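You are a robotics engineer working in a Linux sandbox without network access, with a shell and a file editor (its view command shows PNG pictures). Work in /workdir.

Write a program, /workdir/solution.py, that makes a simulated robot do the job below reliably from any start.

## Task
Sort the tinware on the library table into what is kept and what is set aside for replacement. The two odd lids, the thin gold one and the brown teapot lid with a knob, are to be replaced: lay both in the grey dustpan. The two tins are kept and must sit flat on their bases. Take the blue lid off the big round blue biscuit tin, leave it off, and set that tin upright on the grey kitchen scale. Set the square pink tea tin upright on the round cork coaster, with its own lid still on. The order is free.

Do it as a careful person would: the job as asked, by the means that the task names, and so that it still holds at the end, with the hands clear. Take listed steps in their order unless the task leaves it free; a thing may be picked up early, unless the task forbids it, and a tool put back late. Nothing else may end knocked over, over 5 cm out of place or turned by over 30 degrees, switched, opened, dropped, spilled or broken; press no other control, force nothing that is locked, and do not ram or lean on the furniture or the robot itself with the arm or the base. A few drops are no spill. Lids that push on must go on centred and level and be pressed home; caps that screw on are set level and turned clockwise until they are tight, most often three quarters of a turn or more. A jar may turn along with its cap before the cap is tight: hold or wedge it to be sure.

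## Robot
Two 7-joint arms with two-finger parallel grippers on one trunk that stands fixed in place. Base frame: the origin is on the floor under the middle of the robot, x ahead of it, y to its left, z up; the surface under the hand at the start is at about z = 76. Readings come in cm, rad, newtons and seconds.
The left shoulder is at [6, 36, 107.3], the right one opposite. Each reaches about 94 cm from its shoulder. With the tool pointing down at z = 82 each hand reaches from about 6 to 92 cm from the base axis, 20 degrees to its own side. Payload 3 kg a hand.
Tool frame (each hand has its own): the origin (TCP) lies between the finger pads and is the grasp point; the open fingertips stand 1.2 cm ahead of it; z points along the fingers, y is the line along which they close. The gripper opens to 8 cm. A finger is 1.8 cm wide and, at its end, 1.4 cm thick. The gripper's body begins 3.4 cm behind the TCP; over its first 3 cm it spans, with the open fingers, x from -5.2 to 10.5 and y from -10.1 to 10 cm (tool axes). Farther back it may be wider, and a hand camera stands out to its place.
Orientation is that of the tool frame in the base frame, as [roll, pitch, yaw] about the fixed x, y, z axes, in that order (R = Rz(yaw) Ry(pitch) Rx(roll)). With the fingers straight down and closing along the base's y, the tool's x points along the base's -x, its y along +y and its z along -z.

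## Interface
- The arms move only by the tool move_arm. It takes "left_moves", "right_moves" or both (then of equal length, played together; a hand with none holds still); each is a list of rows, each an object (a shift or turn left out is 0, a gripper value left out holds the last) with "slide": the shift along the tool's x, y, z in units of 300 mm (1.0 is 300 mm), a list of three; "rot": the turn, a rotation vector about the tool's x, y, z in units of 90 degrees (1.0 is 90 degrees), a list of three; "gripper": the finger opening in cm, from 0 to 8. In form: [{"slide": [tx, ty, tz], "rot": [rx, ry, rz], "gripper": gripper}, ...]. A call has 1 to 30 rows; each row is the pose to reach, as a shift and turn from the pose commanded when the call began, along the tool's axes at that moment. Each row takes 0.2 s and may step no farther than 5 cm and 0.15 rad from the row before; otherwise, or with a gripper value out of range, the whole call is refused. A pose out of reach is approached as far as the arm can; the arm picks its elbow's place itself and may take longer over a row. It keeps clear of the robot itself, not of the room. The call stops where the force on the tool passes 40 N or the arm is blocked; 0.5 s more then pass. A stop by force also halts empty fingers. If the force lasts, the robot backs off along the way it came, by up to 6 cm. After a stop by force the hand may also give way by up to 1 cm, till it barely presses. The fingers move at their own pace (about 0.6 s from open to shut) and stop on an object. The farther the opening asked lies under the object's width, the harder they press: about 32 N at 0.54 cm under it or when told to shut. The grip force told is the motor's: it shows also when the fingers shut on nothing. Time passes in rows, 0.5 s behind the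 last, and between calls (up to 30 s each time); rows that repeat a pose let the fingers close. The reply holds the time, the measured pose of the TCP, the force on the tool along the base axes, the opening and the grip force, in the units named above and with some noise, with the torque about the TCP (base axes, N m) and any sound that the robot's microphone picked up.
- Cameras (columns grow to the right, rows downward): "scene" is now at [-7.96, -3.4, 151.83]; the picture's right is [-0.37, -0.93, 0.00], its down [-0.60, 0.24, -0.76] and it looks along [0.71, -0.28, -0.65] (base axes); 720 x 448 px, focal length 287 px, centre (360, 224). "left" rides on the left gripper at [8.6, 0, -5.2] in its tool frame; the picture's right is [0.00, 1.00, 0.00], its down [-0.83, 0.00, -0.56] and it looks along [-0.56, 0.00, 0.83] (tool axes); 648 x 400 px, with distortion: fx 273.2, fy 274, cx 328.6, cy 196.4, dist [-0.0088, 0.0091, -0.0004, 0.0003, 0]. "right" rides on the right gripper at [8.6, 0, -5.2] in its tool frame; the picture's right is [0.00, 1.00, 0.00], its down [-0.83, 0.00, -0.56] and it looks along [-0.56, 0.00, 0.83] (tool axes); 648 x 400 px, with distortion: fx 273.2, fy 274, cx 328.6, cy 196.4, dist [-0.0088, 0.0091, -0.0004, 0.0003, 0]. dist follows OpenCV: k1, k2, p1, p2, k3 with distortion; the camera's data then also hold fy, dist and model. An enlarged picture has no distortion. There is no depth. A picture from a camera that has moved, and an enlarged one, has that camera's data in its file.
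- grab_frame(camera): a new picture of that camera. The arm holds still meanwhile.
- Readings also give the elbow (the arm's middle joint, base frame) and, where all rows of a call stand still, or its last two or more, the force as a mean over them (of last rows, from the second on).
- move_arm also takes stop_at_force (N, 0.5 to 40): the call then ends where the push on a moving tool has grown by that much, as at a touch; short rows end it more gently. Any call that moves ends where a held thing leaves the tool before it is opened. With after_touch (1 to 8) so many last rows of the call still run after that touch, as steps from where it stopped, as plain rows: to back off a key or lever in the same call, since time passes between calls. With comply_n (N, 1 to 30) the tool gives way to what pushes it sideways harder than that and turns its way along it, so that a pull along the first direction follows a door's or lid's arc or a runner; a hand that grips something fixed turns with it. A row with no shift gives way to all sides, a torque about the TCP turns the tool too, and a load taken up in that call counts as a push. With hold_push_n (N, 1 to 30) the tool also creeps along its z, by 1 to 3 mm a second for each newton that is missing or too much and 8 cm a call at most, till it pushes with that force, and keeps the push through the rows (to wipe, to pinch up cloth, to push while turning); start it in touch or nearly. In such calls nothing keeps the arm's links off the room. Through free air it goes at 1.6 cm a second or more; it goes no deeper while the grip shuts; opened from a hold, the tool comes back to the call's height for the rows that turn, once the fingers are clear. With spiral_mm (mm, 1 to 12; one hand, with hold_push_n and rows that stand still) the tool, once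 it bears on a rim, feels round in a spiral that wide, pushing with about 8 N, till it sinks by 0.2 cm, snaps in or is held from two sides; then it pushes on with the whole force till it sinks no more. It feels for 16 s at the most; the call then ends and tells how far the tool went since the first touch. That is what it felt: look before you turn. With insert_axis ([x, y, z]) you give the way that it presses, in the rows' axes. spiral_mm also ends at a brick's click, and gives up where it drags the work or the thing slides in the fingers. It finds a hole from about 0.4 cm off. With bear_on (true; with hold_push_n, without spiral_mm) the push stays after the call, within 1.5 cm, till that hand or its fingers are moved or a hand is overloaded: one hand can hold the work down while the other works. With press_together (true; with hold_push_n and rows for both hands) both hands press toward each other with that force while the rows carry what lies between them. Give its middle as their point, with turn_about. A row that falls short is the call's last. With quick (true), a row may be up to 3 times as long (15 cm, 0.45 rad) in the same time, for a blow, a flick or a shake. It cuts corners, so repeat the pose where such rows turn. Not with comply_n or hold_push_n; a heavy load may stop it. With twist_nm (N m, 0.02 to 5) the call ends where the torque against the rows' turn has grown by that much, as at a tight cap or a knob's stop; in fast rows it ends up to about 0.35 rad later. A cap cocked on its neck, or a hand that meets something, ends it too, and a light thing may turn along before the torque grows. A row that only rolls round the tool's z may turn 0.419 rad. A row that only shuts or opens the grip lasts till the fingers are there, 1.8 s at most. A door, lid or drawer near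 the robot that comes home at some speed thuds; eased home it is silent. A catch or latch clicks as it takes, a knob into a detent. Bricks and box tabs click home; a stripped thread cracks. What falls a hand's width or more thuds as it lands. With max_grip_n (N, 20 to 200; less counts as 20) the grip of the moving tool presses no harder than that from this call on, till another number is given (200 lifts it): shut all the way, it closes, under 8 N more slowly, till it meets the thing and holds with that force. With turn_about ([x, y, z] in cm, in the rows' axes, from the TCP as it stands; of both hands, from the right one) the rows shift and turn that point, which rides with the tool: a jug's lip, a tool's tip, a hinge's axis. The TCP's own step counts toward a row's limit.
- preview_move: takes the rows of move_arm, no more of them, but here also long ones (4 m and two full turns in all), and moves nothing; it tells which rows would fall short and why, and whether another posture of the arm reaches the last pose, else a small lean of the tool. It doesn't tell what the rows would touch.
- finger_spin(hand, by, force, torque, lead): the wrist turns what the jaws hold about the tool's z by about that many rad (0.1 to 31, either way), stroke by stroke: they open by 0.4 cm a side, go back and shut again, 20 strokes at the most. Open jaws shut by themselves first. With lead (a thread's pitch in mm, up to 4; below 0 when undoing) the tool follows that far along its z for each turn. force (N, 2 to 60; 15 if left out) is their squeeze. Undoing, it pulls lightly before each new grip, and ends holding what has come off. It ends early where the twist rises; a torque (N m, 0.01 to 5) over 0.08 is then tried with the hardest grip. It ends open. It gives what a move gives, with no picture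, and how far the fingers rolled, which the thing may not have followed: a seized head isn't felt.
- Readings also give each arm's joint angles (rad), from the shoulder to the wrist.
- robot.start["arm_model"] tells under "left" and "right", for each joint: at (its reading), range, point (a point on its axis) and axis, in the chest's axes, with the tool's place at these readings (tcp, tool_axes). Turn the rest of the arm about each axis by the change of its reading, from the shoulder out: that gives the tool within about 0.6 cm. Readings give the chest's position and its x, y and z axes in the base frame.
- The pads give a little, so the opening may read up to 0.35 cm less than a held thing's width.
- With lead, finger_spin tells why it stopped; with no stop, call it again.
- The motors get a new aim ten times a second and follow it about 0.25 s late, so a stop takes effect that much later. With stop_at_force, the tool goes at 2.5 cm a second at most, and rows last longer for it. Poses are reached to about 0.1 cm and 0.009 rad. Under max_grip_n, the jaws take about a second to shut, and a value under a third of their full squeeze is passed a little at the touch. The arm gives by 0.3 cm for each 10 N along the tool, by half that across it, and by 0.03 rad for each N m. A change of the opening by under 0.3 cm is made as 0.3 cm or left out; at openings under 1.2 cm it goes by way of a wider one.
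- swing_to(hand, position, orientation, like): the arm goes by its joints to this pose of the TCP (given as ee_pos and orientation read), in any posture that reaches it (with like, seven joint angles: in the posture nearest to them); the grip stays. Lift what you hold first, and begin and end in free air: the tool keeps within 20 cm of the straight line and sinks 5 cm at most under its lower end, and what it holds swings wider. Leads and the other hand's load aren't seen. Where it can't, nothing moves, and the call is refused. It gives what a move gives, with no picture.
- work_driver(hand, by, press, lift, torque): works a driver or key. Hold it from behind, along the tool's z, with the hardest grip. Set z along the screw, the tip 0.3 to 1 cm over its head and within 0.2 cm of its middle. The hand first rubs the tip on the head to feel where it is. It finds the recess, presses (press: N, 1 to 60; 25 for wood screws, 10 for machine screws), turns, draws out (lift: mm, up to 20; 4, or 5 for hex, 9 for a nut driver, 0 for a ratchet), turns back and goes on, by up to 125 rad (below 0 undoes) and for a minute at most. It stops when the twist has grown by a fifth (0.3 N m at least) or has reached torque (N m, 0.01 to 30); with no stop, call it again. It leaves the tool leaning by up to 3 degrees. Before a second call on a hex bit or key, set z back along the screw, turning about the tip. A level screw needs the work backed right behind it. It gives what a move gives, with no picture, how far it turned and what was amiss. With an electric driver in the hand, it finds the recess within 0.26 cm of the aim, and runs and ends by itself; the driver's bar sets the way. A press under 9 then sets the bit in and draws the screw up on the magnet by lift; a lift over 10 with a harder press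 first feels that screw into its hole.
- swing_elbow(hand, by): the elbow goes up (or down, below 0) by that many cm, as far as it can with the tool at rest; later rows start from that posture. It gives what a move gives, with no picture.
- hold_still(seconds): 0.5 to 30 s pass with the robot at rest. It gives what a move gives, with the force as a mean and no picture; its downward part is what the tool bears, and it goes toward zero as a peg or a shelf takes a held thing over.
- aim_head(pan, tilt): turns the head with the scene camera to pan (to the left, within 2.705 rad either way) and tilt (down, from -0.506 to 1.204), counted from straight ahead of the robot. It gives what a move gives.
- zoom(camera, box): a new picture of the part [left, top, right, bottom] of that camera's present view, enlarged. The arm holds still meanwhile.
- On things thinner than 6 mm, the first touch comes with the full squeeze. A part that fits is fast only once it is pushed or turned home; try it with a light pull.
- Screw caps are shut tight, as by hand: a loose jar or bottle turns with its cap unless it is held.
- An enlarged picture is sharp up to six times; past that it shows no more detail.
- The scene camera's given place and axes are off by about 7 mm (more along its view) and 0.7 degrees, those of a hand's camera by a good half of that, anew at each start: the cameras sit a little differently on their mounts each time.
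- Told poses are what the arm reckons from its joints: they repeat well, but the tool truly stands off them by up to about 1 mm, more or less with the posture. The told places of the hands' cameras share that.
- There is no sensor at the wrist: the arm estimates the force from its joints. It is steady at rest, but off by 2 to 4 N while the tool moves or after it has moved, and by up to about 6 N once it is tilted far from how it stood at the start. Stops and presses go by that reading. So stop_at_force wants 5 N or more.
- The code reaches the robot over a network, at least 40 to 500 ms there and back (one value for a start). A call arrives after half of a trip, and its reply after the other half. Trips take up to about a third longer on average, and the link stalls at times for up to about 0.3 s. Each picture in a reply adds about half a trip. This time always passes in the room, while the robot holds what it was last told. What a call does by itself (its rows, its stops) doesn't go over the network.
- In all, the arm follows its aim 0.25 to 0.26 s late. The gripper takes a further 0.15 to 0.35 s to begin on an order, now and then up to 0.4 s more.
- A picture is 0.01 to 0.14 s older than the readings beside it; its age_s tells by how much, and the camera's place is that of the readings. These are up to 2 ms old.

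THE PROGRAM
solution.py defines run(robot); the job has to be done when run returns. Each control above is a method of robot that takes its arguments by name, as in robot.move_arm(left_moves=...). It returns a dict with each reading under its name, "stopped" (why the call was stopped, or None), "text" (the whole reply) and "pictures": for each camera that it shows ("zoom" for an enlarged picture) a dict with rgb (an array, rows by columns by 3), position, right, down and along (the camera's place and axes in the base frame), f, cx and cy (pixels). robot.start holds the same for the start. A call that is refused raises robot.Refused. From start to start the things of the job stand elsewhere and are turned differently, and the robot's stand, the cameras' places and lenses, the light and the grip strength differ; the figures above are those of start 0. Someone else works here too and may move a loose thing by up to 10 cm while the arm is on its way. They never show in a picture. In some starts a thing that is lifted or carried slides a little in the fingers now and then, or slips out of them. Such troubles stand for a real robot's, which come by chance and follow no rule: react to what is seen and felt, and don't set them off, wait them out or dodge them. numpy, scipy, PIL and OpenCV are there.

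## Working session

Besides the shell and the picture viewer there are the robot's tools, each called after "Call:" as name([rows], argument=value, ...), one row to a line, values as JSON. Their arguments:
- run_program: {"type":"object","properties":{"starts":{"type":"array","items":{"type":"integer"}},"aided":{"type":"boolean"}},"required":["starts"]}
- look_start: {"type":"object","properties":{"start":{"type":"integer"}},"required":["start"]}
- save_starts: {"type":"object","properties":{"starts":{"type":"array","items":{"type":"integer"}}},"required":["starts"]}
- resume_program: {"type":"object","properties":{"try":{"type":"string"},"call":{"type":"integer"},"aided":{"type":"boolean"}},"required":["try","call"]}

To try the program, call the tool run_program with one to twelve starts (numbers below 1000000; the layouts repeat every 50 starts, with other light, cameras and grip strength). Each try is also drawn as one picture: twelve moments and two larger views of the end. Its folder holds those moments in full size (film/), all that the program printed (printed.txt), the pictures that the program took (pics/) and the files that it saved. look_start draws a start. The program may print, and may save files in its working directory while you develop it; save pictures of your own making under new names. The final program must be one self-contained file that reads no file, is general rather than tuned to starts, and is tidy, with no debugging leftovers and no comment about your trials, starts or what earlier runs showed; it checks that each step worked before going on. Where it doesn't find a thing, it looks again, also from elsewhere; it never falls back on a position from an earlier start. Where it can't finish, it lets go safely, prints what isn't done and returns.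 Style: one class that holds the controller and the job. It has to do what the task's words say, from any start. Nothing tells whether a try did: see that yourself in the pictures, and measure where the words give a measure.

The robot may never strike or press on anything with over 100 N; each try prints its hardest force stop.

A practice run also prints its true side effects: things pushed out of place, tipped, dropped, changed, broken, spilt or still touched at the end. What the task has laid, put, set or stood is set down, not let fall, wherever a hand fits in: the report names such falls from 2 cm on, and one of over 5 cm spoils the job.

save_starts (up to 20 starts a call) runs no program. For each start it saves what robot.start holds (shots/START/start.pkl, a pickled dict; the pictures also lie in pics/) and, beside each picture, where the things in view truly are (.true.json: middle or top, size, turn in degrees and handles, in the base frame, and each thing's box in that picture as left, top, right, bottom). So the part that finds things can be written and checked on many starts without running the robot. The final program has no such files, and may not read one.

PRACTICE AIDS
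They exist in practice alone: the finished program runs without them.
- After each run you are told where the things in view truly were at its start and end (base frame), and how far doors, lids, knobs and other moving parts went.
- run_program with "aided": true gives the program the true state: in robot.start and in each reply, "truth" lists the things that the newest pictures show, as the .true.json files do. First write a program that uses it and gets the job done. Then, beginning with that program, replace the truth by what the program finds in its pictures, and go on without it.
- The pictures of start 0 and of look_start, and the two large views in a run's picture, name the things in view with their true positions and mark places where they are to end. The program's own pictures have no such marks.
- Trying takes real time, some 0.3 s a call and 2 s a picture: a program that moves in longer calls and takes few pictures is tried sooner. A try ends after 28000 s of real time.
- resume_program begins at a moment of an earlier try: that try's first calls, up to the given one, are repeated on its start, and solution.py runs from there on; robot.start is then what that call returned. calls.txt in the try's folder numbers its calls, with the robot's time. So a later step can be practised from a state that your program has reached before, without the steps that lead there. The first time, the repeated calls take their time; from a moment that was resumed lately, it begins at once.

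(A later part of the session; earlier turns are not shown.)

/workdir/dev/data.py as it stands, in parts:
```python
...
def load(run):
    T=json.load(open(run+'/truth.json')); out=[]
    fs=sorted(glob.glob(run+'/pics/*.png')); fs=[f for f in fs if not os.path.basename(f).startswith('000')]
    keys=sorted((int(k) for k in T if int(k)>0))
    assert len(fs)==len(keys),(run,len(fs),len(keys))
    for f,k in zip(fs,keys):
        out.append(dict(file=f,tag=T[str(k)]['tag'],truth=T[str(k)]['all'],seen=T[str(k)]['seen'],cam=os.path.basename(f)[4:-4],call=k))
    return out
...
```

```bash
cd /workdir; python3 dev/sum.py 025 | cut -c1-230
```

```text
== 025_start52
   in_hand False w 0.0 f 20.1 [0.1, -4.35, 1.6] ([-0.12, -0.78, 6.35],) shows 0.09 call 40
   in_hand False w 0.0 f 20.1 [0.1, -4.35, 1.6] ([-0.12, -0.78, 6.35],) shows 0.13 call 41
   STOP right at [55.09, -27.62, 83.94, -0.0, 0.0] to [55.08, -27.69, 78.9, -0.0, 0.0] row 1 the held thing left the tool call 42 held gold lid
   STOP right at [52.89, -32.5, 84.05, 1.46, -0.0] to [52.9, -33.9, 84.0, 1.45, 0.0] row 11 the held thing left the tool call 63 held gold lid
   in_hand False w 0.0 f 22.4 [-0.1, -4.35, 1.6] ([0.18, 0.1, 6.25], 'tilt', 34.0)  call 63
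   FIND gold lid scene False 0.00 ([6.64, 9.74, -0.2], 'tilt', 33.0) call 68 survey
   FIND gold lid right False 0.00 ([6.64, 9.74, -0.2], 'tilt', 33.0) call 71 survey
   FIND gold lid left False -0.00 ([6.64, 9.74, -0.2], 'tilt', 33.0) call 74 survey
   FIND gold lid right False -0.00 ([6.64, 9.74, -0.2], 'tilt', 33.0) call 77 survey
   FIND gold lid left False 0.15 ([6.64, 9.74, -0.2], 'tilt', 33.0) call 80 survey
   FIND gold lid left False 0.00 ([6.64, 9.74, -0.2], 'tilt', 33.0) call 83 survey
   FIND gold lid right False 0.00 ([6.64, 9.74, -0.2], 'tilt', 33.0) call 86 survey
   FIND gold lid left False 0.00 ([6.64, 9.74, -0.2], 'tilt', 33.0) call 89 survey
   survey t=202 call 89 tea tin 0.87, biscuit tin 0.85, blue lid 0.92, dustpan 0.73, scale 0.78, gold lid 0.00, teapot lid 0.69, coaster 0.90, gold lid 0.00, gold lid -0.00, gold lid -0.00, gold lid 0.15
   FIND gold lid scene False 0.00 ([6.94, 9.74, -0.2], 'tilt', 35.0) call 112 survey
   survey t=240 call 112 tea tin 0.86, biscuit tin 0.85, blue lid 0.92, dustpan 0.74, scale 0.78, gold lid 0.00, teapot lid 0.77, coaster 0.91 {'gold lid'}
   FIND gold lid scene False 0.00 ([6.94, 9.74, -0.2], 'tilt', 35.0) call 136 survey
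   survey t=292 call 136 tea tin 0.87, biscuit tin 0.83, blue lid 0.93, dustpan 0.74, scale 0.78, gold lid 0.00, teapot lid 0.77, coaster 0.91 {'gold lid'}
   in_hand True w 0.4 f 28.8 [1.0, 9.42, 5.9] ([-0.05, 0.07, 0.98], 'tilt', 2.0) shows 0.67 call 152
   in_hand True w 0.4 f 29.1 [1.1, 9.41, 5.9] ([-0.12, -0.11, 1.08], 'tilt', 2.0) shows 0.66 call 154
   in_hand True w 0.4 f 29.0 [1.0, 9.42, 5.9] ([-0.07, -0.02, 1.12], 'tilt', 2.0) shows 0.59 call 156
   STOP left at [79.89, 6.8, 93.0, 1.05, -0.0] to [38.0, 62.0, 110.0, 0.3, 0.0] short call 162 survey
   STOP left at [79.95, 7.5, 93.63, 1.05, -0.0] to [79.79, 9.03, 95.0, 1.05, -0.0] short call 163 survey
   SWING left None call 164
   FIND gold lid scene False 0.00 ([6.94, 9.74, -0.2], 'tilt', 35.0) call 166 survey
   survey t=346 call 166 tea tin 0.88, biscuit tin 0.89, blue lid 0.92, dustpan 0.74, scale 0.44, gold lid 0.00, teapot lid 0.77, coaster 0.90 {'gold lid'}
   FIND gold lid scene False 0.00 ([6.94, 9.74, -0.2], 'tilt', 35.0) call 198 survey
   survey t=407 call 198 tea tin 0.82, biscuit tin 0.87, blue lid 0.92, dustpan 0.81, scale 0.32, gold lid 0.00, teapot lid 0.77, coaster 0.36 {'gold lid'}
   END gold [-4.6, 6.1] z76.2 t35 teapot [0.9, 4.8] z75.9 t12 blue [-46.0, -20.1] z76.0 biscuit [-1.1, 1.8] z77.8 tea [0.2, 0.1] z76.6 tealid [0.0, 0.0, 9.8]
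   plans gold:r2 gold:r25 teapot:r2 blue:l0 biscuit:l69 tea:r0 | touches 0.28 4.40 0.03 1.30 -0.19 0.15 0.25 0.22 | previews failed 0
== 025_start55
   STOP right at [43.77, -23.25, 84.51, 0.0, -0.0] to [41.73, -28.92, 82.5, 0.0, 0.0] row 5 the held thing left the tool call 41 held gold lid
   in_hand False w 0.0 f 24.3 [-0.1, -4.35, 2.1] ([-0.94, -6.0, 6.51], 'tilt', 36.0)  call 41
   FIND gold lid scene False 0.05 ([1.54, 2.33, 0.1], 'tilt', 36.0) call 46 survey
   FIND gold lid right False -0.00 ([1.54, 2.33, 0.1], 'tilt', 36.0) call 49 survey
   FIND gold lid left False 0.02 ([1.54, 2.33, 0.1], 'tilt', 36.0) call 52 survey
   FIND gold lid right False 0.15 ([1.54, 2.33, 0.1], 'tilt', 36.0) call 55 survey
   FIND gold lid left False 0.15 ([1.54, 2.33, 0.1], 'tilt', 36.0) call 58 survey
   approach False ([-0.01, -0.1, 0.0],) shows 0.47 0.51 0.24 call 71
   FIND gold lid left True 0.56 ([1.13, -1.18, 0.1], 'tilt', 36.0) call 188 approach gold lid
   !! moved gold lid [44.8, -12.8, 75.9, -1.57, 36.0] [51.6, -7.1, 76.0, -1.33, 0.0] call 189 approach gold lid
   approach False ([-6.24, -6.48, 1.21],) shows 0.86 0.00 call 190
   END gold [3.2, -6.4] z76.4 teapot [0.1, 4.8] z76.3 blue [-47.7, -21.6] z76.0 biscuit [0.1, 0.1] z77.8 tea [-0.3, 0.2] z76.6 tealid [0.0, 0.0, 9.8]
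   plans gold:r1 gold:l100 teapot:l1 gold:l100 teapot:r2 gold:l98 blue:l0 gold:l98 biscuit:l2 gold:l98 tea:r-0 gold:l98 gold:l297 | touches 0.32 0.03 -0.07 0.30 -0.16 0.20 0.06 -0.41 | previews failed 0
== 025_start58
   FIND coaster scene False 0.18 ([-0.01, -0.02, 0.0],) call 161 survey
   END gold [0.5, 4.9] z76.3 teapot [3.4, -6.6] z76.3 blue [-31.1, -41.8] z76.0 biscuit [0.1, 0.5] z77.8 tea [-0.4, -0.1] z76.6 tealid [0.0, 0.0, 9.8]
   plans gold:r1 teapot:l8 blue:l0 biscuit:l5 tea:r0 | touches 0.36 -0.16 0.20 -0.07 0.46 -0.02 -0.31 | previews failed 1
== 025_start59
   END gold [0.4, 5.1] z76.3 teapot [0.3, -5.1] z76.3 blue [-37.1, -36.4] z76.0 biscuit [0.2, 0.6] z77.8 tea [0.3, 0.0] z76.6 tealid [0.0, 0.0, 9.8]
   plans gold:r1 teapot:l1 blue:l0 biscuit:l3 tea:r-0 | touches 0.32 0.02 0.25 -0.11 -0.04 -0.04 -0.11 | previews failed 0
== 025_start60
   STOP right at [42.61, 2.95, 87.91, 0.26, -0.0] to [41.64, -4.42, 85.2, 0.26, 0.0] row 6 the held thing left the tool call 37 held gold lid
   in_hand False w 0.0 f 30.0 [-0.1, -4.35, 1.8] ([5.28, 0.98, 10.11], 'tilt', 177.0)  call 37
   in_hand False w 0.0 f 30.1 [0.0, -4.35, 1.4] ([0.02, 0.13, 1.98], 'tilt', 180.0) shows 0.20 call 57
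   in_hand False w 0.0 f 30.1 [0.0, -4.35, 1.4] ([0.02, 0.13, 1.98], 'tilt', 180.0) shows 0.20 call 58
   in_hand False w 0.0 f 30.3 [0.0, 4.35, 1.4] ([0.07, 0.04, 1.94], 'tilt', 180.0) shows 0.28 call 82
   in_hand False w 0.0 f 30.3 [0.0, 4.35, 1.4] ([0.07, 0.04, 1.94], 'tilt', 180.0) shows 0.29 call 83
   STOP right at [49.38, -24.61, 85.89, -0.52, 0.0] to [49.34, -24.58, 86.0, -0.52, 0.0] row 8 the held thing left the tool call 103 held teapot lid
   in_hand False w 0.0 f 30.1 [0.0, 0.0, 3.6]   call 103
   FIND teapot lid scene False 0.00 ([3.86, 5.46, 1.9], 'tilt', 66.0) call 108 survey
   FIND teapot lid right False 0.04 ([3.86, 5.46, 1.9], 'tilt', 66.0) call 111 survey
   FIND teapot lid left False 0.00 ([3.86, 5.46, 1.9], 'tilt', 66.0) call 114 survey
   FIND teapot lid right False -0.01 ([3.86, 5.46, 1.9], 'tilt', 66.0) call 117 survey
   FIND teapot lid left False 0.15 ([3.86, 5.46, 1.9], 'tilt', 66.0) call 120 survey
   FIND teapot lid left False 0.00 ([3.86, 5.46, 1.9], 'tilt', 66.0) call 123 survey
   FIND teapot lid right False 0.02 ([3.86, 5.46, 1.9], 'tilt', 66.0) call 126 survey
   FIND teapot lid left False 0.03 ([3.86, 5.46, 1.9], 'tilt', 66.0) call 129 survey
   survey t=280 call 129 tea tin 0.88, biscuit tin 0.94, blue lid 0.92, dustpan 0.78, scale 0.79, gold lid 0.88, teapot lid 0.00, coaster 0.91, teapot lid 0.04, teapot lid 0.00, teapot lid -0.01, teapot 
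   FIND teapot lid scene False 0.01 ([3.86, 5.46, 1.9], 'tilt', 66.0) call 152 survey
   survey t=323 call 152 tea tin 0.88, biscuit tin 0.91, blue lid 0.92, dustpan 0.78, scale 0.79, gold lid 0.88, teapot lid 0.01, coaster 0.90 {'teapot lid'}
   FIND teapot lid scene False 0.00 ([3.86, 5.46, 1.9], 'tilt', 66.0) call 182 survey
   survey t=382 call 182 tea tin 0.88, biscuit tin 0.89, blue lid 0.92, dustpan 0.78, scale 0.43, gold lid 0.88, teapot lid 0.00, coaster 0.91 {'teapot lid'}
   FIND teapot lid scene False 0.00 ([3.86, 5.46, 1.9], 'tilt', 66.0) call 214 survey
   survey t=442 call 214 tea tin 0.79, biscuit tin 0.89, blue lid 0.92, dustpan 0.78, scale 0.33, gold lid 0.89, teapot lid 0.00, coaster 0.51 {'teapot lid'}
   in_hand True w 0.0 f 30.4 [0.7, -4.29, 2.0] ([-0.66, 0.4, 1.33], 'tilt', 180.0) shows 0.40 call 229
   in_hand False w 0.0 f 30.1 [0.7, -4.29, 2.0] ([8.16, -11.46, 7.19], 'tilt', 180.0) shows -0.00 call 231
   in_hand False w 0.0 f 30.1 [0.7, -4.29, 2.0] ([8.16, -11.46, 7.19], 'tilt', 180.0) shows -0.00 call 232
   FIND teapot lid scene False 0.00 ([3.86, 5.46, 1.9], 'tilt', 66.0) call 239 survey
   survey t=494 call 239 tea tin 0.80, biscuit tin 0.89, blue lid 0.92, dustpan 0.77, scale 0.33, gold lid 0.89, teapot lid 0.00, coaster 0.50 {'teapot lid'}
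   in_hand False w 0.0 f 30.4 [0.0, -4.35, 1.4] ([0.05, -0.05, 1.95], 'tilt', 180.0) shows 0.29 call 254
   in_hand False w 0.0 f 30.4 [0.0, -4.35, 1.4] ([0.05, -0.05, 1.95], 'tilt', 180.0) shows 0.28 call 255
   FIND teapot lid scene False 0.01 ([3.86, 5.46, 1.9], 'tilt', 66.0) call 263 survey
   survey t=538 call 263 tea tin 0.79, biscuit tin 0.89, blue lid 0.92, dustpan 0.77, scale 0.33, gold lid 0.89, teapot lid 0.01, coaster 0.50 {'teapot lid'}
   in_hand True w 0.0 f 30.1 [0.6, -4.31, 2.1] ([-0.77, -0.13, 1.25], 'tilt', 180.0) shows 0.39 call 279
   in_hand False w 0.0 f 30.9 [0.6, -4.31, 2.1] ([8.14, -12.02, 2.24], 'tilt', 180.0) shows -0.00 call 281
   in_hand False w 0.0 f 30.9 [0.6, -4.31, 2.1] ([8.14, -12.02, 2.24], 'tilt', 180.0) shows -0.00 call 282
   FIND teapot lid scene False 0.00 ([3.86, 5.46, 1.9], 'tilt', 66.0) call 289 survey
   survey t=588 call 289 tea tin 0.79, biscuit tin 0.89, blue lid 0.92, dustpan 0.77, scale 0.33, gold lid 0.89, teapot lid 0.00, coaster 0.50 {'teapot lid'}
   in_hand True w 0.0 f 30.8 [0.7, 4.29, 2.1] ([-0.04, -0.79, 1.32], 'tilt', 180.0) shows 0.36 call 305
   in_hand False w 0.0 f 30.3 [0.7, 4.29, 2.1] ([8.97, -13.01, 3.11], 'tilt', 180.0) shows 0.00 call 307
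   in_hand False w 0.0 f 30.3 [0.7, 4.29, 2.1] ([8.97, -13.01, 3.11], 'tilt', 180.0) shows 0.00 call 308
   FIND teapot lid scene False 0.01 ([3.86, 5.46, 1.9], 'tilt', 66.0) call 315 survey
   survey t=636 call 315 tea tin 0.80, biscuit tin 0.89, blue lid 0.92, dustpan 0.80, scale 0.33, gold lid 0.88, teapot lid 0.01, coaster 0.51 {'teapot lid'}
   in_hand True w 0.0 f 30.4 [0.8, -4.28, 2.1] ([0.51, -0.61, 1.26], 'tilt', 180.0) shows 0.38 call 331
   in_hand False w 0.0 f 30.1 [0.8, -4.28, 2.1] ([12.05, -10.4, 11.38], 'tilt', 180.0) shows 0.05 call 333
   in_hand False w 0.0 f 30.1 [0.8, -4.28, 2.1] ([12.05, -10.4, 11.38], 'tilt', 180.0) shows 0.05 call 334
   STOP right at [52.8, -4.45, 85.73, 1.31, -0.0] to [52.8, -4.46, 79.4, 1.31, -0.0] row 14 the force on the tool changed by as much as was asked call 335 held gold lid
   !! moved tea tin [60.2, -5.2, 76.6, 2.09, 0.0] [61.6, -5.5, 76.6, 2.08, 0.0] call 337 held gold lid
   FIND teapot lid scene False 0.00 ([3.86, 5.46, 1.9], 'tilt', 66.0) call 341 survey
   survey t=682 call 341 tea tin 0.82, biscuit tin 0.89, blue lid 0.92, dustpan 0.77, scale 0.33, gold lid 0.89, teapot lid 0.00, coaster 0.55 {'teapot lid'}
   FIND teapot lid scene False 0.00 ([3.86, 5.46, 1.9], 'tilt', 66.0) call 365 survey
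   survey t=731 call 365 tea tin 0.80, biscuit tin 0.89, blue lid 0.92, dustpan 0.77, scale 0.34, gold lid 0.89, teapot lid 0.00, coaster 0.42 {'teapot lid'}
   END gold [-38.9, -0.6] z76.0 t180 teapot [-9.3, 14.6] z74.1 t66 blue [-37.5, -36.6] z76.0 biscuit [0.3, 0.1] z77.8 tea [-0.0, 0.2] z76.6 tealid [0.0, 0.0, 9.8]
   plans gold:r1 gold:l13 gold:r13 teapot:r1 blue:l0 biscuit:l3 tea:l-0 gold:r4 gold:r1 gold:l7 gold:r5 gold:r4 tea:r-0 | touches 0.36 0.59 0.63 0.67 0.67 -0.13 0.12 0.24 -0.17 0.58 -0.76 0.66 0.66 0.62 -0.87 0.66 -0.84 0.67 7.63 
== 025_start64
   END gold [-0.3, 5.1] z76.3 teapot [0.7, -4.9] z76.3 blue [-50.0, -15.1] z76.0 biscuit [0.4, 0.6] z77.8 tea [-0.2, -0.1] z76.6 tealid [0.0, 0.0, 9.8]
   plans gold:r3 teapot:r16 blue:l0 biscuit:r4 tea:l0 | touches 0.28 0.17 0.09 -0.12 -0.03 0.28 0.05 | previews failed 0
== 025_start66
   in_hand True w 0.26 f 33.9 [1.7, 9.32, 7.5] ([-0.26, -0.93, 3.7], 'tilt', 5.0) shows 0.62 call 110
   !! moved scale [89.8, -1.0, 76.0, 0.0, 0.0] [92.2, -1.8, 76.0, -0.12, 0.0] call 111 held biscuit tin
   in_hand True w 0.29 f 34.1 [1.2, 9.39, 8.6] ([0.93, -0.61, 5.43], 'tilt', 13.0) shows 0.59 call 112
   !! moved scale [92.2, -1.8, 76.0, -0.12, 0.0] [99.5, -3.5, 76.0, -0.21, 0.0] call 113 held biscuit tin
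   in_hand True w 0.32 f 33.7 [2.2, 9.21, 6.2] ([1.16, -1.12, 9.31], 'tilt', 21.0) shows 0.49 call 114
   STOP left at [73.99, 7.71, 90.75, 1.02, 0.01] to [81.01, 5.89, 87.35, 1.05, 0.0] row 4 the force on the tool passed its limit at 58 N (the readings are from after the stop) call 115 held biscuit tin
   in_hand True w 0.29 f 34.2 [2.0, 9.26, 6.2] ([1.2, -0.77, 9.25], 'tilt', 20.0) shows 0.50 call 116
   in_hand True w 0.26 f 34.4 [2.3, 9.19, 6.1] ([-0.55, -0.95, 5.33], 'tilt', 6.0) shows 0.57 call 118
   in_hand True w 0.26 f 33.4 [2.2, 9.21, 6.3] ([-0.53, -1.11, 4.83], 'tilt', 5.0) shows 0.58 call 120
   STOP left at [57.39, 13.55, 87.19, 1.05, 0.0] to [55.16, 14.46, 85.95, 1.04, 0.0] row 6 the held thing left the tool call 121 held biscuit tin
   !! moved biscuit tin [65.9, 7.8, 76.0, -1.66, 0.0] [65.4, 8.2, 76.0, -1.71, 0.0] call 165 held tea tin
   END gold [0.7, 5.5] z76.3 teapot [0.5, -5.0] z76.3 blue [-23.4, -17.9] z76.0 biscuit [-36.3, 5.2] z76.0 tea [-0.0, 0.3] z76.6 tealid [0.0, 0.0, 9.8]
   plans gold:l2 teapot:r2 blue:l0 biscuit:l75 plan biscuit tin None tea:l0 plan biscuit tin None | touches 0.42 -0.58 0.20 -0.15 -0.05 -0.03 | previews failed 24
== 025_start67
   STOP right at [36.77, -37.55, 82.41, 1.57, -0.4] to [36.85, -37.55, 84.79, 1.57, -0.4] short call 71 held teapot lid
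   STOP right at [36.77, -37.54, 82.41, 1.57, -0.4] to [38.0, -62.0, 110.0, -0.3, 0.0] short call 72 survey
   END gold [0.7, 4.8] z76.3 teapot [0.6, -5.1] z76.3 blue [-30.7, -40.0] z76.0 biscuit [-1.2, 1.7] z77.8 tea [0.1, -0.2] z76.6 tealid [0.0, 0.0, 9.8]
   plans gold:r2 teapot:r11 blue:l0 biscuit:l64 tea:r0 | touches 0.28 -0.12 0.14 -0.11 -0.01 -0.01 -0.20 | previews failed 0
== 025_start107
   END gold [-0.4, 5.1] z76.3 teapot [0.8, -4.9] z76.3 blue [-30.7, -39.8] z76.0 biscuit [-1.4, 1.7] z77.8 tea [0.1, -0.2] z76.6 tealid [0.0, 0.0, 9.8]
   plans gold:r3 teapot:r4 blue:l0 biscuit:l52 tea:r-0 | touches 0.32 -0.40 0.01 -0.14 -0.05 -0.24 0.07 | previews failed 0
== 025_start110
   END gold [0.6, 5.2] z76.3 teapot [0.5, -4.9] z76.3 blue [-37.9, -35.9] z76.0 biscuit [0.4, 0.4] z77.8 tea [-0.1, -0.1] z76.6 tealid [0.0, 0.0, 9.8]
   plans gold:r3 teapot:l0 blue:l0 biscuit:l3 tea:l-0 | touches 0.33 0.20 -0.02 -0.12 -0.06 0.29 0.05 | previews failed 0
== 025_start111
   FIND coaster scene False 0.00 n/a call 22 survey
   FIND coaster scene False 0.04 ([-0.06, 0.03, 0.0],) call 54 survey
   FIND coaster scene False 0.04 ([-0.07, 0.02, 0.0],) call 79 survey
   FIND coaster scene False 0.04 ([-0.07, 0.02, 0.0],) call 106 survey
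   FIND coaster scene False 0.04 ([-0.07, 0.02, 0.0],) call 139 survey
   END gold [0.4, 5.1] z76.3 teapot [0.5, -5.0] z76.3 blue [-38.0, -36.0] z76.0 biscuit [0.3, 0.3] z77.8 tea [0.0, 0.0] z76.6 tealid [0.0, 0.0, 9.8]
   plans gold:l1 teapot:l2 blue:l0 biscuit:l3 tea:l-0 | touches 0.41 -0.49 0.07 -0.13 -0.04 0.10 -0.05 | previews failed 0
== 025_start117
   approach False ([0.04, -0.09, 0.0],) shows 0.63 0.73 0.19 call 61
   STOP right at [36.99, -37.51, 82.51, 1.57, -0.4] to [36.98, -37.54, 85.25, 1.57, -0.4] short call 85 held teapot lid
   STOP right at [36.99, -37.51, 82.51, 1.57, -0.4] to [38.0, -62.0, 110.0, -0.3, 0.0] short call 86 survey
   END gold [0.6, 5.0] z76.3 teapot [0.5, -5.0] z76.3 blue [-30.6, -39.8] z76.0 biscuit [-1.2, 1.7] z77.8 tea [-0.0, -0.4] z76.6 tealid [0.0, 0.0, 9.8]
   plans gold:r2 teapot:r11 teapot:r11 blue:l0 biscuit:l68 tea:r0 | touches 0.28 0.11 0.60 0.05 0.18 -0.06 -0.28 | previews failed 2
```

```bash
cd /workdir; for s in 52 55 60; do echo == $s; grep -v "FIND\|^mounts" runs/025_start$s/log.txt | head -22 | cut -c1-260; done; echo == 66; grep -A22 "plan biscuit tin {" runs/025_start66/log.txt | cut -c1-250
```

```text
== 52
survey t=44 call 22 tea tin 0.86, biscuit tin 0.83, blue lid 0.89, dustpan 0.78, scale 0.78, gold lid 0.88, teapot lid 0.69, coaster 0.91 
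plan gold lid {'hand': 'right', 'tilt': 0.0, 'offset': [0.0, -4.35, 1.4], 'goal': [47.0, -37.75, 76.35], 'start': 0.0, 'end': 0.0, 'entry': 0.0, 'exit': 0.0, 'cost': 2.48, 'cramped': 0.0}
  touch 0.28
  approach True ([-0.02, -0.02, 0.15], 'tilt', 4.0) shows 0.94 0.94 0.85 call 33
  in_hand True w 0.04 f 28.0 [0.1, -4.35, 1.6] ([-0.13, 0.02, 0.34], 'tilt', 4.0) shows 0.87 call 36
  route 28 top 10.1
  in_hand True w 0.03 f 27.7 [0.1, -4.35, 1.6] ([-0.11, 0.04, 0.29], 'tilt', 4.0) shows 0.85 call 38
  in_hand False w 0.0 f 20.1 [0.1, -4.35, 1.6] ([-0.12, -0.78, 6.35],) shows 0.09 call 40
  in_hand False w 0.0 f 20.1 [0.1, -4.35, 1.6] ([-0.12, -0.78, 6.35],) shows 0.13 call 41
  STOP right {'pace': 0.3, 'guard': 6} at [55.09, -27.62, 83.94, -0.0, 0.0] to [55.08, -27.69, 78.9, -0.0, 0.0] stopped in row 1 (right hand): the held thing left the tool; the commanded pose is now the measured one call 42 held gold lid
  touch 4.40
survey t=96 call 48 tea tin 0.86, biscuit tin 0.85, blue lid 0.92, dustpan 0.74, scale 0.78, gold lid 0.88, teapot lid 0.68, coaster 0.91 
plan gold lid {'hand': 'right', 'tilt': 0.0, 'offset': [0.0, -4.35, 1.4], 'goal': [36.94, -37.78, 76.35], 'start': 1.57, 'end': 1.31, 'entry': 0.0, 'exit': 0.0, 'cost': 25.35, 'cramped': 0.0}
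  touch 0.03
  approach True ([0.0, -0.09, 0.0],) shows 0.94 0.94 0.88 call 59
  in_hand True w 0.04 f 28.8 [-0.1, -4.35, 1.6] ([-0.06, 0.04, -0.05],) shows 0.88 call 62
  route 18 top 6.4
  STOP right {'pace': 2.5, 'sink': 1.0} at [52.89, -32.5, 84.05, 1.46, -0.0] to [52.9, -33.9, 84.0, 1.45, 0.0] stopped in row 11 (right hand): the held thing left the tool; the commanded pose is now the measured one call 63 held gold lid
  in_hand False w 0.0 f 22.4 [-0.1, -4.35, 1.6] ([0.18, 0.1, 6.25], 'tilt', 34.0)  call 63
survey t=202 call 89 tea tin 0.87, biscuit tin 0.85, blue lid 0.92, dustpan 0.73, scale 0.78, gold lid 0.00, teapot lid 0.69, coaster 0.90, gold lid 0.00, gold lid -0.00, gold lid -0.00, gold lid 0.15, gold lid 0.00, gold lid 0.00, gold lid 0.00 {'gold lid'}
plan teapot lid {'hand': 'right', 'tilt': 0.0, 'offset': [0.0, 0.0, 3.6], 'goal': [46.93, -37.75, 76.35], 'start': -1.31, 'end': -0.79, 'entry': 0.0, 'exit': 0.0, 'cost': 1.8, 'cramped': 0.0}
  approach True ([-0.04, -0.08, 0.0],) shows 0.61 0.70 0.59 call 98
== 55
survey t=42 call 22 tea tin 0.86, biscuit tin 0.83, blue lid 0.89, dustpan 0.82, scale 0.80, gold lid 0.86, teapot lid 0.57, coaster 0.91 
plan gold lid {'hand': 'right', 'tilt': 0.0, 'offset': [0.0, -4.35, 1.4], 'goal': [41.43, -24.58, 76.35], 'start': 0.0, 'end': 0.0, 'entry': 0.0, 'exit': 0.0, 'cost': 1.16, 'cramped': 0.0}
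  touch 0.32
  approach True ([0.03, -0.08, 0.15], 'tilt', 4.0) shows 0.94 0.90 0.77 call 33
  in_hand True w 0.01 f 32.6 [0.3, -4.34, 1.7] ([-0.4, -0.01, 0.22], 'tilt', 4.0) shows 0.82 call 36
  route 25 top 10.1
  in_hand True w 0.01 f 32.5 [-0.1, -4.35, 2.0] ([0.06, 0.01, -0.08], 'tilt', 4.0) shows 0.78 call 38
  in_hand True w 0.01 f 33.2 [-0.1, -4.35, 2.1] ([0.04, 0.03, -0.2], 'tilt', 4.0) shows 0.70 call 40
  STOP right {'pace': 2.5, 'sink': 1.0} at [43.77, -23.25, 84.51, 0.0, -0.0] to [41.73, -28.92, 82.5, 0.0, 0.0] stopped in row 5 (right hand): the held thing left the tool; the commanded pose is now the measured one call 41 held gold lid
  in_hand False w 0.0 f 24.3 [-0.1, -4.35, 2.1] ([-0.94, -6.0, 6.51], 'tilt', 36.0)  call 41
survey t=138 call 61 tea tin 0.85, biscuit tin 0.86, blue lid 0.92, dustpan 0.80, scale 0.80, gold lid 0.05, teapot lid 0.56, coaster 0.91, gold lid -0.00, gold lid 0.02, gold lid 0.15, gold lid 0.15, gold lid 0.64 
plan gold lid {'hand': 'left', 'tilt': 0.0, 'offset': [0.0, 4.35, 1.4], 'goal': [29.8, -27.02, 76.35], 'start': -0.52, 'end': -2.09, 'entry': 0.0, 'exit': 0.0, 'cost': 99.65, 'cramped': 4.6}
plan teapot lid {'hand': 'left', 'tilt': 0.0, 'offset': [0.0, 0.0, 3.6], 'goal': [41.43, -24.59, 76.35], 'start': -1.31, 'end': -0.52, 'entry': 0.0, 'exit': 0.0, 'cost': 1.29, 'cramped': 0.0}
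  approach False ([-0.01, -0.1, 0.0],) shows 0.47 0.51 0.24 call 71
survey t=160 call 74 tea tin 0.85, biscuit tin 0.86, blue lid 0.92, dustpan 0.75, scale 0.80, gold lid 0.39, teapot lid 0.61, coaster 0.91 
plan gold lid {'hand': 'left', 'tilt': 0.0, 'offset': [0.0, 4.35, 1.4], 'goal': [29.78, -27.02, 76.35], 'start': -0.52, 'end': -2.09, 'entry': 0.0, 'exit': 0.0, 'cost': 99.65, 'cramped': 4.6}
plan teapot lid {'hand': 'right', 'tilt': 0.0, 'offset': [0.0, 0.0, 3.6], 'goal': [41.41, -24.6, 76.35], 'start': -1.31, 'end': -0.52, 'entry': 0.0, 'exit': 0.0, 'cost': 2.16, 'cramped': 0.0}
  approach True ([-0.01, -0.06, 0.0],) shows 0.57 0.64 0.48 call 84
  in_hand True w 1.89 f 35.2 [0.0, 0.0, 3.6]   call 86
  route 14 top 6.4
  in_hand True w 1.89 f 34.9 [0.0, 0.0, 3.6]   call 87
  in_hand True w 1.89 f 34.8 [0.0, 0.0, 3.6]   call 88
== 60
survey t=45 call 22 tea tin 0.89, biscuit tin 0.92, blue lid 0.90, dustpan 0.78, scale 0.79, gold lid 0.91, teapot lid 0.51, coaster 0.91 
plan gold lid {'hand': 'right', 'tilt': 0.0, 'offset': [0.0, -4.35, 1.4], 'goal': [41.97, -32.49, 76.35], 'start': 0.26, 'end': 0.26, 'entry': 0.0, 'exit': 0.0, 'cost': 0.87, 'cramped': 0.0}
  touch 0.36
  approach True ([0.03, -0.01, 0.15], 'tilt', 4.0) shows 0.93 0.92 0.87 call 33
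  in_hand True w 0.13 f 39.5 [-0.1, -4.35, 1.8] ([0.04, 0.01, 0.22], 'tilt', 4.0) shows 0.84 call 36
  route 27 top 10.1
  STOP right {'pace': 2.5, 'sink': 1.0} at [42.61, 2.95, 87.91, 0.26, -0.0] to [41.64, -4.42, 85.2, 0.26, 0.0] stopped in row 6 (right hand): the held thing left the tool; the commanded pose is now the measured one call 37 held gold lid
  in_hand False w 0.0 f 30.0 [-0.1, -4.35, 1.8] ([5.28, 0.98, 10.11], 'tilt', 177.0)  call 37
survey t=87 call 42 tea tin 0.88, biscuit tin 0.94, blue lid 0.85, dustpan 0.78, scale 0.79, gold lid 0.89, teapot lid 0.48, coaster 0.91 
plan gold lid {'hand': 'left', 'tilt': 0.0, 'offset': [0.0, -4.35, 1.4], 'goal': [31.95, -32.47, 76.35], 'start': -2.09, 'end': -0.26, 'entry': 0.0, 'exit': 0.0, 'cost': 13.42, 'cramped': 0.0}
  touch 0.59
  approach True ([-0.02, 0.08, 0.0], 'tilt', 180.0) shows 0.93 0.89 0.84 call 54
  in_hand False w 0.0 f 30.1 [0.0, -4.35, 1.4] ([0.02, 0.13, 1.98], 'tilt', 180.0) shows 0.20 call 57
  in_hand False w 0.0 f 30.1 [0.0, -4.35, 1.4] ([0.02, 0.13, 1.98], 'tilt', 180.0) shows 0.20 call 58
  touch 0.63
survey t=135 call 67 tea tin 0.88, biscuit tin 0.94, blue lid 0.92, dustpan 0.78, scale 0.79, gold lid 0.89, teapot lid 0.50, coaster 0.90 
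plan gold lid {'hand': 'right', 'tilt': 0.0, 'offset': [0.0, 4.35, 1.4], 'goal': [41.96, -32.5, 76.35], 'start': 0.52, 'end': 1.83, 'entry': 0.0, 'exit': 0.0, 'cost': 12.52, 'cramped': 0.0}
  touch 0.67
  approach True ([-0.02, -0.0, 0.0], 'tilt', 180.0) shows 0.93 0.90 0.79 call 79
  in_hand False w 0.0 f 30.3 [0.0, 4.35, 1.4] ([0.07, 0.04, 1.94], 'tilt', 180.0) shows 0.28 call 82
  in_hand False w 0.0 f 30.3 [0.0, 4.35, 1.4] ([0.07, 0.04, 1.94], 'tilt', 180.0) shows 0.29 call 83
  touch 0.67
== 66
plan biscuit tin {'hand': 'left', 'tilt': 0.0, 'offset': [0.0, 9.47, 6.2], 'goal': [88.78, 0.48, 77.8], 'start': 1.05, 'end': 1.05, 'entry': 0.0, 'exit': 0.0, 'cost': 74.56, 'cramped': 0.0}
  approach True ([0.04, -0.06, 0.0],) shows 0.84 0.83 0.72 call 105
  in_hand True w 0.29 f 34.4 [0.8, 9.44, 5.9] ([-0.07, -0.11, 0.5], 'tilt', 1.0) shows 0.67 call 108
  route 19 top 5.0
  in_hand True w 0.26 f 33.9 [1.7, 9.32, 7.5] ([-0.26, -0.93, 3.7], 'tilt', 5.0) shows 0.62 call 110
  !! moved scale [89.8, -1.0, 76.0, 0.0, 0.0] [92.2, -1.8, 76.0, -0.12, 0.0] call 111 held biscuit tin
  in_hand True w 0.29 f 34.1 [1.2, 9.39, 8.6] ([0.93, -0.61, 5.43], 'tilt', 13.0) shows 0.59 call 112
  !! moved scale [92.2, -1.8, 76.0, -0.12, 0.0] [99.5, -3.5, 76.0, -0.21, 0.0] call 113 held biscuit tin
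  in_hand True w 0.32 f 33.7 [2.2, 9.21, 6.2] ([1.16, -1.12, 9.31], 'tilt', 21.0) shows 0.49 call 114
  STOP left {'pace': 1.2, 'sink': 1.0} at [73.99, 7.71, 90.75, 1.02, 0.01] to [81.01, 5.89, 87.35, 1.05, 0.0] stopped in row 4 (left hand): the force on the tool passed its limit at 58 N (the readings are from after the stop); the commanded pose is n
  in_hand True w 0.29 f 34.2 [2.0, 9.26, 6.2] ([1.2, -0.77, 9.25], 'tilt', 20.0) shows 0.50 call 116
  route 15 top 8.5
  in_hand True w 0.26 f 34.4 [2.3, 9.19, 6.1] ([-0.55, -0.95, 5.33], 'tilt', 6.0) shows 0.57 call 118
  in_hand True w 0.26 f 33.4 [2.2, 9.21, 6.3] ([-0.53, -1.11, 4.83], 'tilt', 5.0) shows 0.58 call 120
  STOP left {'pace': 1.2, 'sink': 1.0} at [57.39, 13.55, 87.19, 1.05, 0.0] to [55.16, 14.46, 85.95, 1.04, 0.0] stopped in row 6 (left hand): the held thing left the tool; the commanded pose is now the measured one call 121 held biscuit tin
survey t=264 call 126 tea tin 0.87, biscuit tin 0.85, blue lid 0.92, dustpan 0.83, scale 0.76, gold lid 0.91, teapot lid 0.94, coaster 0.90 
  preview right hand would fall short: row 6, 7, 8 (row 6: the arm is stretched; short by 12.5 cm and 0.0 rad; another posture of the arm reaches the 
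  preview right hand would fall short: row 6, 7, 8 (row 6: the arm is stretched; short by 12.0 cm and 0.087 rad; another posture of the arm reaches th
  preview right hand would fall short: row 6, 7, 8 (row 6: the arm is stretched; short by 13.9 cm and 0.192 rad; another posture of the arm reaches th
  preview right hand would fall short: row 6, 7, 8 (row 6: the arm is stretched; short by 11.5 cm and 0.279 rad; another posture of the arm reaches th
  preview right hand would fall short: row 6, 7, 8 (row 6: the arm is stretched; short by 14.3 cm and 0.367 rad; another posture of the arm reaches th
  preview right hand would fall short: row 6, 7, 8 (row 6: the arm is stretched; short by 10.9 cm and 0.471 rad; another posture of the arm reaches th
  preview right hand would fall short: row 6, 7, 8 (row 6: the arm is stretched; short by 11.6 cm and 0.192 rad; another posture of the arm reaches th
```

```bash
cd /workdir; ls runs/025_start52 runs/025_start52/pics | head -120 | tr '\n' ' '; cat dev/mont.py; cat dev/off.py
```

```text
runs/025_start52: calls.txt film film.png log.txt pics plan_022.pkl plan_048.pkl plan_089.pkl plan_112.pkl plan_136.pkl plan_166.pkl printed.txt relief_022.png relief_048.png relief_089.png relief_112.png relief_136.png relief_166.png relief_198.png solution.py truth.json view_026.pkl view_028.pkl view_033.pkl view_036.pkl view_038.pkl view_040.pkl view_041.pkl view_052.pkl view_054.pkl view_059.pkl view_062.pkl view_070.pkl view_073.pkl view_076.pkl view_079.pkl view_082.pkl view_085.pkl view_088.pkl view_093.pkl view_095.pkl view_098.pkl view_116.pkl view_118.pkl view_123.pkl view_140.pkl view_142.pkl view_145.pkl view_148.pkl view_150.pkl view_152.pkl view_154.pkl view_156.pkl view_170.pkl view_172.pkl view_175.pkl view_179.pkl view_181.pkl view_183.pkl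 view_185.pkl view_187.pkl  runs/025_start52/pics: 000_left.json 000_left.png 000_right.json 000_right.png 000_scene.json 000_scene.png 006_left.json 006_left.png 009_left.json 009_left.png 012_left.json 012_left.png 016_right.json 016_right.png 018_right.json 018_right.png 021_right.json 021_right.png 024_scene.json 024_scene.png 025_zoom.json 025_zoom.png 026_zoom.json 026_zoom.png 027_zoom.json 027_zoom.png 028_zoom.json 028_zoom.png 034_right.json 034_right.png 036_right.json 036_right.png 042_right.json 042_right.png 046_right.json 046_right.png 049_right.json 049_right.png 051_right.json 051_right.png 052_right.json 052_right.png 060_zoom.json 060_zoom.png 061_zoom.json 061_zoom.png 067_right.json 067_right.png 069_right.json 069_right.png 075_right.json 075_right.png 079_right.json 079_right.png 085_zoom.json 085_zoom.png import sys,cv2,numpy as np
out=sys.argv[1]; cols=int(sys.argv[2]); sc=float(sys.argv[3]); fs=sys.argv[4:]
ims=[cv2.imread(f) for f in fs]
h=max(i.shape[0] for i in ims); w=max(i.shape[1] for i in ims)
rows=(len(ims)+cols-1)//cols
M=np.zeros((rows*h,cols*w,3),np.uint8)
for k,i in enumerate(ims):
    r,c=divmod(k,cols); M[r*h:r*h+i.shape[0],c*w:c*w+i.shape[1]]=i
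    cv2.putText(M,fs[k][-34:],(c*w+3,r*h+14),0,0.45,(0,255,255),1)
if sc!=1: M=cv2.resize(M,None,fx=sc,fy=sc,interpolation=cv2.INTER_AREA if sc<1 else cv2.INTER_CUBIC)
cv2.imwrite(out,M)
import sys,pickle,glob,cv2,numpy as np
sys.path.insert(0,'/workdir/dev')
from main import *
class R: pass
def load(f):
    d=pickle.load(open(f,'rb')); r=R(); r.start=d['reading']; s=TinwareSorter(r)
    for k in('at','clutter','aim','mounts','wood','missing','set_down'): setattr(s,k,d[k])
    s.void=d.get('void',GRID[...,0]<d['truth'].get(TIN,[52])[0]-30 if TIN not in d['set_down'] else GRID[...,0]<22)
    if 'shot' in d:
        d['shot']['rgb']=cv2.imdecode(d['shot']['rgb'],1); d['view']=s.develop(d['hand'],d['shot'])
    return s,d
def draw(s,d,name,poses,view=None):
    shot=d['shot']; v=view or d['view']
    im=cv2.undistort(shot['rgb'],v['lens'],np.array(shot['dist'],float))[:,:,::-1].copy()
    im[v['clear']==0]//=2
    for pose,c in zip(poses,[(0,255,0),(0,0,255),(255,255,0)]):
        for o in OUTLINES[name]:
            P=pose[:3]+(s.ring(o)[0]+o[3])@s.thing_axes(pose).T
            for u in s.project(v,P): cv2.circle(im,tuple(int(x) for x in u),2,c,-1)
    return im
def tpose(d,name):
    return np.r_[d['truth'][name][:4],0,0]
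import json,os
def head(run,state,k=0):
    """k-th pair of head zooms of a run, with a saved state"""
    s,d=load(state); Z=sorted(glob.glob(run+'/pics/*_zoom.png'))[2:]
    vs=[]
    for f in Z[2*k:2*k+2]:
        c=json.load(open(f[:-3]+'json')); c['rgb']=cv2.imread(f)[:,:,::-1]
        c.setdefault('position',c.get('pos')); v=s.develop('scene',c); v['rgb']=c['rgb']; vs.append(v)
    return s,d,vs
def over(s,v,name,poses,im=None):
    im=v['rgb'][:,:,::-1].copy() if im is None else im
    for pose,c in zip(poses,[(0,255,0),(0,0,255),(255,255,0)]):
        for o in OUTLINES[name]:
            for u in s.project(v,pose[:3]+(s.ring(o,2)[0]+o[3])@s.thing_axes(pose).T): cv2.circle(im,tuple(int(round(x)) for x in u),1,c,-1)
    return im
def crop(s,v,im,p,half,k=2):
    u=s.project(v,np.array(p,float)).astype(int); x0,y0=max(0,u[0]-half),max(0,u[1]-half)
    out=np.zeros((2*half,2*half,3),np.uint8); c=im[y0:y0+2*half,x0:x0+2*half]; out[:c.shape[0],:c.shape[1]]=c
    return cv2.resize(out,None,fx=k,fy=k,interpolation=cv2.INTER_CUBIC)
```

```bash
cd /workdir; python3 - <<'E'
import pickle,cv2,numpy as np,glob
def im(run,n):
    d=pickle.load(open('runs/025_start%d/view_%03d.pkl'%(run,n),'rb')); a=cv2.imdecode(d['shot']['rgb'],1)[:,:,::-1].copy()
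    a=a[100:400,110:540].copy(); cv2.putText(a,'%d call %d'%(run,n),(3,16),0,0.55,(0,255,255),1); return a
rows=[[im(52,33),im(52,36),im(52,38)],[im(55,36),im(55,38),im(55,40)],[im(60,33),im(60,36),im(52,62)]]
cv2.imwrite('dev/m1.png',np.vstack([np.hstack(r) for r in rows]))
E
grep -h "in_hand" runs/02[1235]_*/log.txt | grep -c . ; for d in runs/02[135]_*; do echo -n "$(basename $d) "; awk '/^plan gold/{n++} n==1&&/in_hand/{printf "%s w%s f%s z%s | ",$2,$4,$6,$9} /^plan [tb]/{if(n)exit}' $d/log.txt; grep -m1 "^plan gold" $d/log.txt | sed -E "s/.*'hand': '(.).*'offset': \[[^,]*, ([^,]*),.*'start': ([^,]*), 'end': ([^,]*),.*/ \1 \2 \3 \4/"; done | cut -c1-200
```

```text
790
021_start10 True w0.14 f40.8 z1.6] | False w0.0 f31.5 z1.6] | False w0.0 f31.5 z1.6] |  r -4.35 0.26 0.0
021_start14 True w0.13 f32.5 z2.1] | True w0.13 f32.8 z2.0] | True w0.13 f33.5 z2.1] | True w0.13 f33.6 z2.1] |  r -4.35 0.26 0.26
021_start2 True w0.02 f32.0 z1.6] | True w0.02 f32.2 z1.6] | True w0.02 f32.6 z1.9] | True w0.02 f32.3 z1.6] |  r -4.35 0.0 0.0
021_start5 True w0.0 f41.1 z1.9] | True w0.0 f40.5 z2.1] | True w0.0 f41.2 z2.1] | True w0.0 f40.4 z2.0] |  r -4.35 0.0 0.0
021_start8 True w0.12 f43.0 z1.8] | True w0.12 f42.3 z1.8] | True w0.12 f43.2 z1.9] | True w0.12 f42.5 z1.7] |  r -4.35 0.26 0.26
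021_start9 True w0.13 f35.0 z1.8] | True w0.13 f34.8 z1.8] | True w0.13 f35.0 z1.8] | True w0.13 f35.4 z1.7] |  r -4.35 0.26 0.26
023_start50 True w0.17 f35.6 z1.6] | True w0.17 f36.0 z1.6] | True w0.17 f36.3 z1.6] | True w0.17 f35.6 z1.6] | True w0.17 f36.6 z1.5] |  l 4.35 -0.52 -1.05
023_start51 True w0.15 f41.2 z1.8] | True w0.15 f41.0 z2.1] | True w0.13 f40.0 z2.1] | True w0.13 f41.0 z1.8] | True w0.13 f41.0 z1.7] |  l 4.35 0.26 0.26
023_start53 True w0.13 f37.7 z1.9] | True w0.13 f38.0 z1.8] | True w0.13 f37.7 z1.9] | True w0.13 f37.6 z1.7] |  r -4.35 0.26 0.0
023_start54 True w0.16 f36.1 z1.7] | True w0.16 f36.1 z1.9] | True w0.16 f35.5 z1.8] | True w0.16 f35.6 z1.7] |  r -4.35 0.26 0.26
023_start56 True w0.14 f42.9 z1.9] | True w0.14 f42.1 z1.9] | True w0.14 f41.5 z2.1] | True w0.14 f42.0 z2.1] |  l -4.35 0.26 -0.26
023_start57 True w0.14 f37.3 z2.0] | True w0.14 f37.9 z2.1] | True w0.14 f38.2 z2.1] | True w0.14 f38.1 z2.1] |  r -4.35 0.26 0.26
023_start61 True w0.15 f37.6 z2.1] | True w0.15 f37.7 z2.0] | True w0.15 f38.1 z2.1] | True w0.15 f38.2 z2.1] |  l 4.35 -0.52 -0.79
023_start62 True w0.17 f31.9 z1.6] | True w0.17 f32.2 z1.6] | True w0.09 f32.2 z1.5] | True w0.09 f32.0 z1.6] | True w0.09 f31.8 z1.5] |  l 4.35 -0.52 -1.05
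023_start63 True w0.0 f38.4 z1.7] | True w0.0 f38.5 z1.7] | True w0.0 f39.0 z1.7] | True w0.0 f38.9 z2.0] | True w0.0 f38.6 z1.9] |  l 4.35 0.0 0.0
023_start65 True w0.17 f43.7 z1.8] | True w0.17 f44.5 z1.8] | True w0.17 f43.9 z1.8] | True w0.17 f44.2 z1.8] | True w0.17 f43.6 z1.8] |  l 4.35 -0.52 -1.05
023_start68 True w0.14 f45.2 z2.1] | True w0.14 f44.8 z2.1] | True w0.14 f45.0 z2.1] | True w0.14 f44.8 z1.6] | True w0.14 f45.1 z1.5] |  l 4.35 -0.52 -1.31
023_start69 True w0.17 f35.5 z1.7] | True w0.17 f35.3 z2.1] | True w0.17 f34.3 z2.1] | True w0.17 f34.5 z1.6] | True w0.17 f35.1 z1.6] |  l 4.35 -0.52 -1.31
025_start107 True w0.03 f37.2 z2.0] | True w0.03 f37.0 z2.0] | True w0.03 f37.3 z2.1] | True w0.03 f36.5 z2.1] |  r -4.35 0.0 0.0
025_start110 True w0.14 f39.8 z1.6] | True w0.14 f39.9 z1.8] | True w0.14 f40.6 z1.7] | True w0.14 f39.7 z1.6] |  r -4.35 0.26 0.0
025_start111 True w0.15 f37.8 z1.7] | True w0.15 f37.6 z1.6] | True w0.15 f37.9 z1.6] | True w0.15 f38.0 z2.1] |  l 4.35 -0.52 -0.79
025_start117 True w0.24 f0.3 z1.6] | True w0.04 f36.3 z1.8] | True w0.04 f36.2 z1.7] | True w0.04 f36.1 z1.9] | True w0.04 f36.3 z1.7] |  r -4.35 0.0 0.0
025_start52 True w0.04 f28.0 z1.6] | True w0.03 f27.7 z1.6] | False w0.0 f20.1 z1.6] | False w0.0 f20.1 z1.6] |  r -4.35 0.0 0.0
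025_start55 True w0.01 f32.6 z1.7] | True w0.01 f32.5 z2.0] | True w0.01 f33.2 z2.1] | False w0.0 f24.3 z2.1] |  r -4.35 0.0 0.0
025_start58 True w0.14 f30.8 z1.9] | True w0.14 f31.4 z2.0] | True w0.06 f30.4 z1.9] | True w0.06 f30.2 z1.9] |  r -4.35 0.26 0.26
025_start59 True w0.13 f42.0 z1.9] | True w0.13 f41.8 z1.8] | True w0.13 f41.9 z1.9] | True w0.13 f41.4 z1.8] |  r -4.35 0.26 0.26
025_start60 True w0.13 f39.5 z1.8] | False w0.0 f30.0 z1.8] |  r -4.35 0.26 0.26
025_start64 True w0.0 f34.8 z1.7] | True w0.0 f34.6 z1.7] | True w0.0 f34.8 z1.8] | True w0.0 f34.7 z1.7] |  r -4.35 0.0 0.0
025_start66 True w0.16 f33.4 z1.5] | True w0.1 f34.2 z1.6] | True w0.1 f34.3 z2.1] | True w0.1 f33.9 z2.1] |  l 4.35 -0.52 -0.79
025_start67 True w0.04 f28.5 z1.8] | True w0.04 f28.5 z1.9] | True w0.04 f28.7 z1.9] | True w0.04 f28.8 z1.9] | True w0.04 f28.5 z1.9] |  r -4.35 0.0 0.0
```

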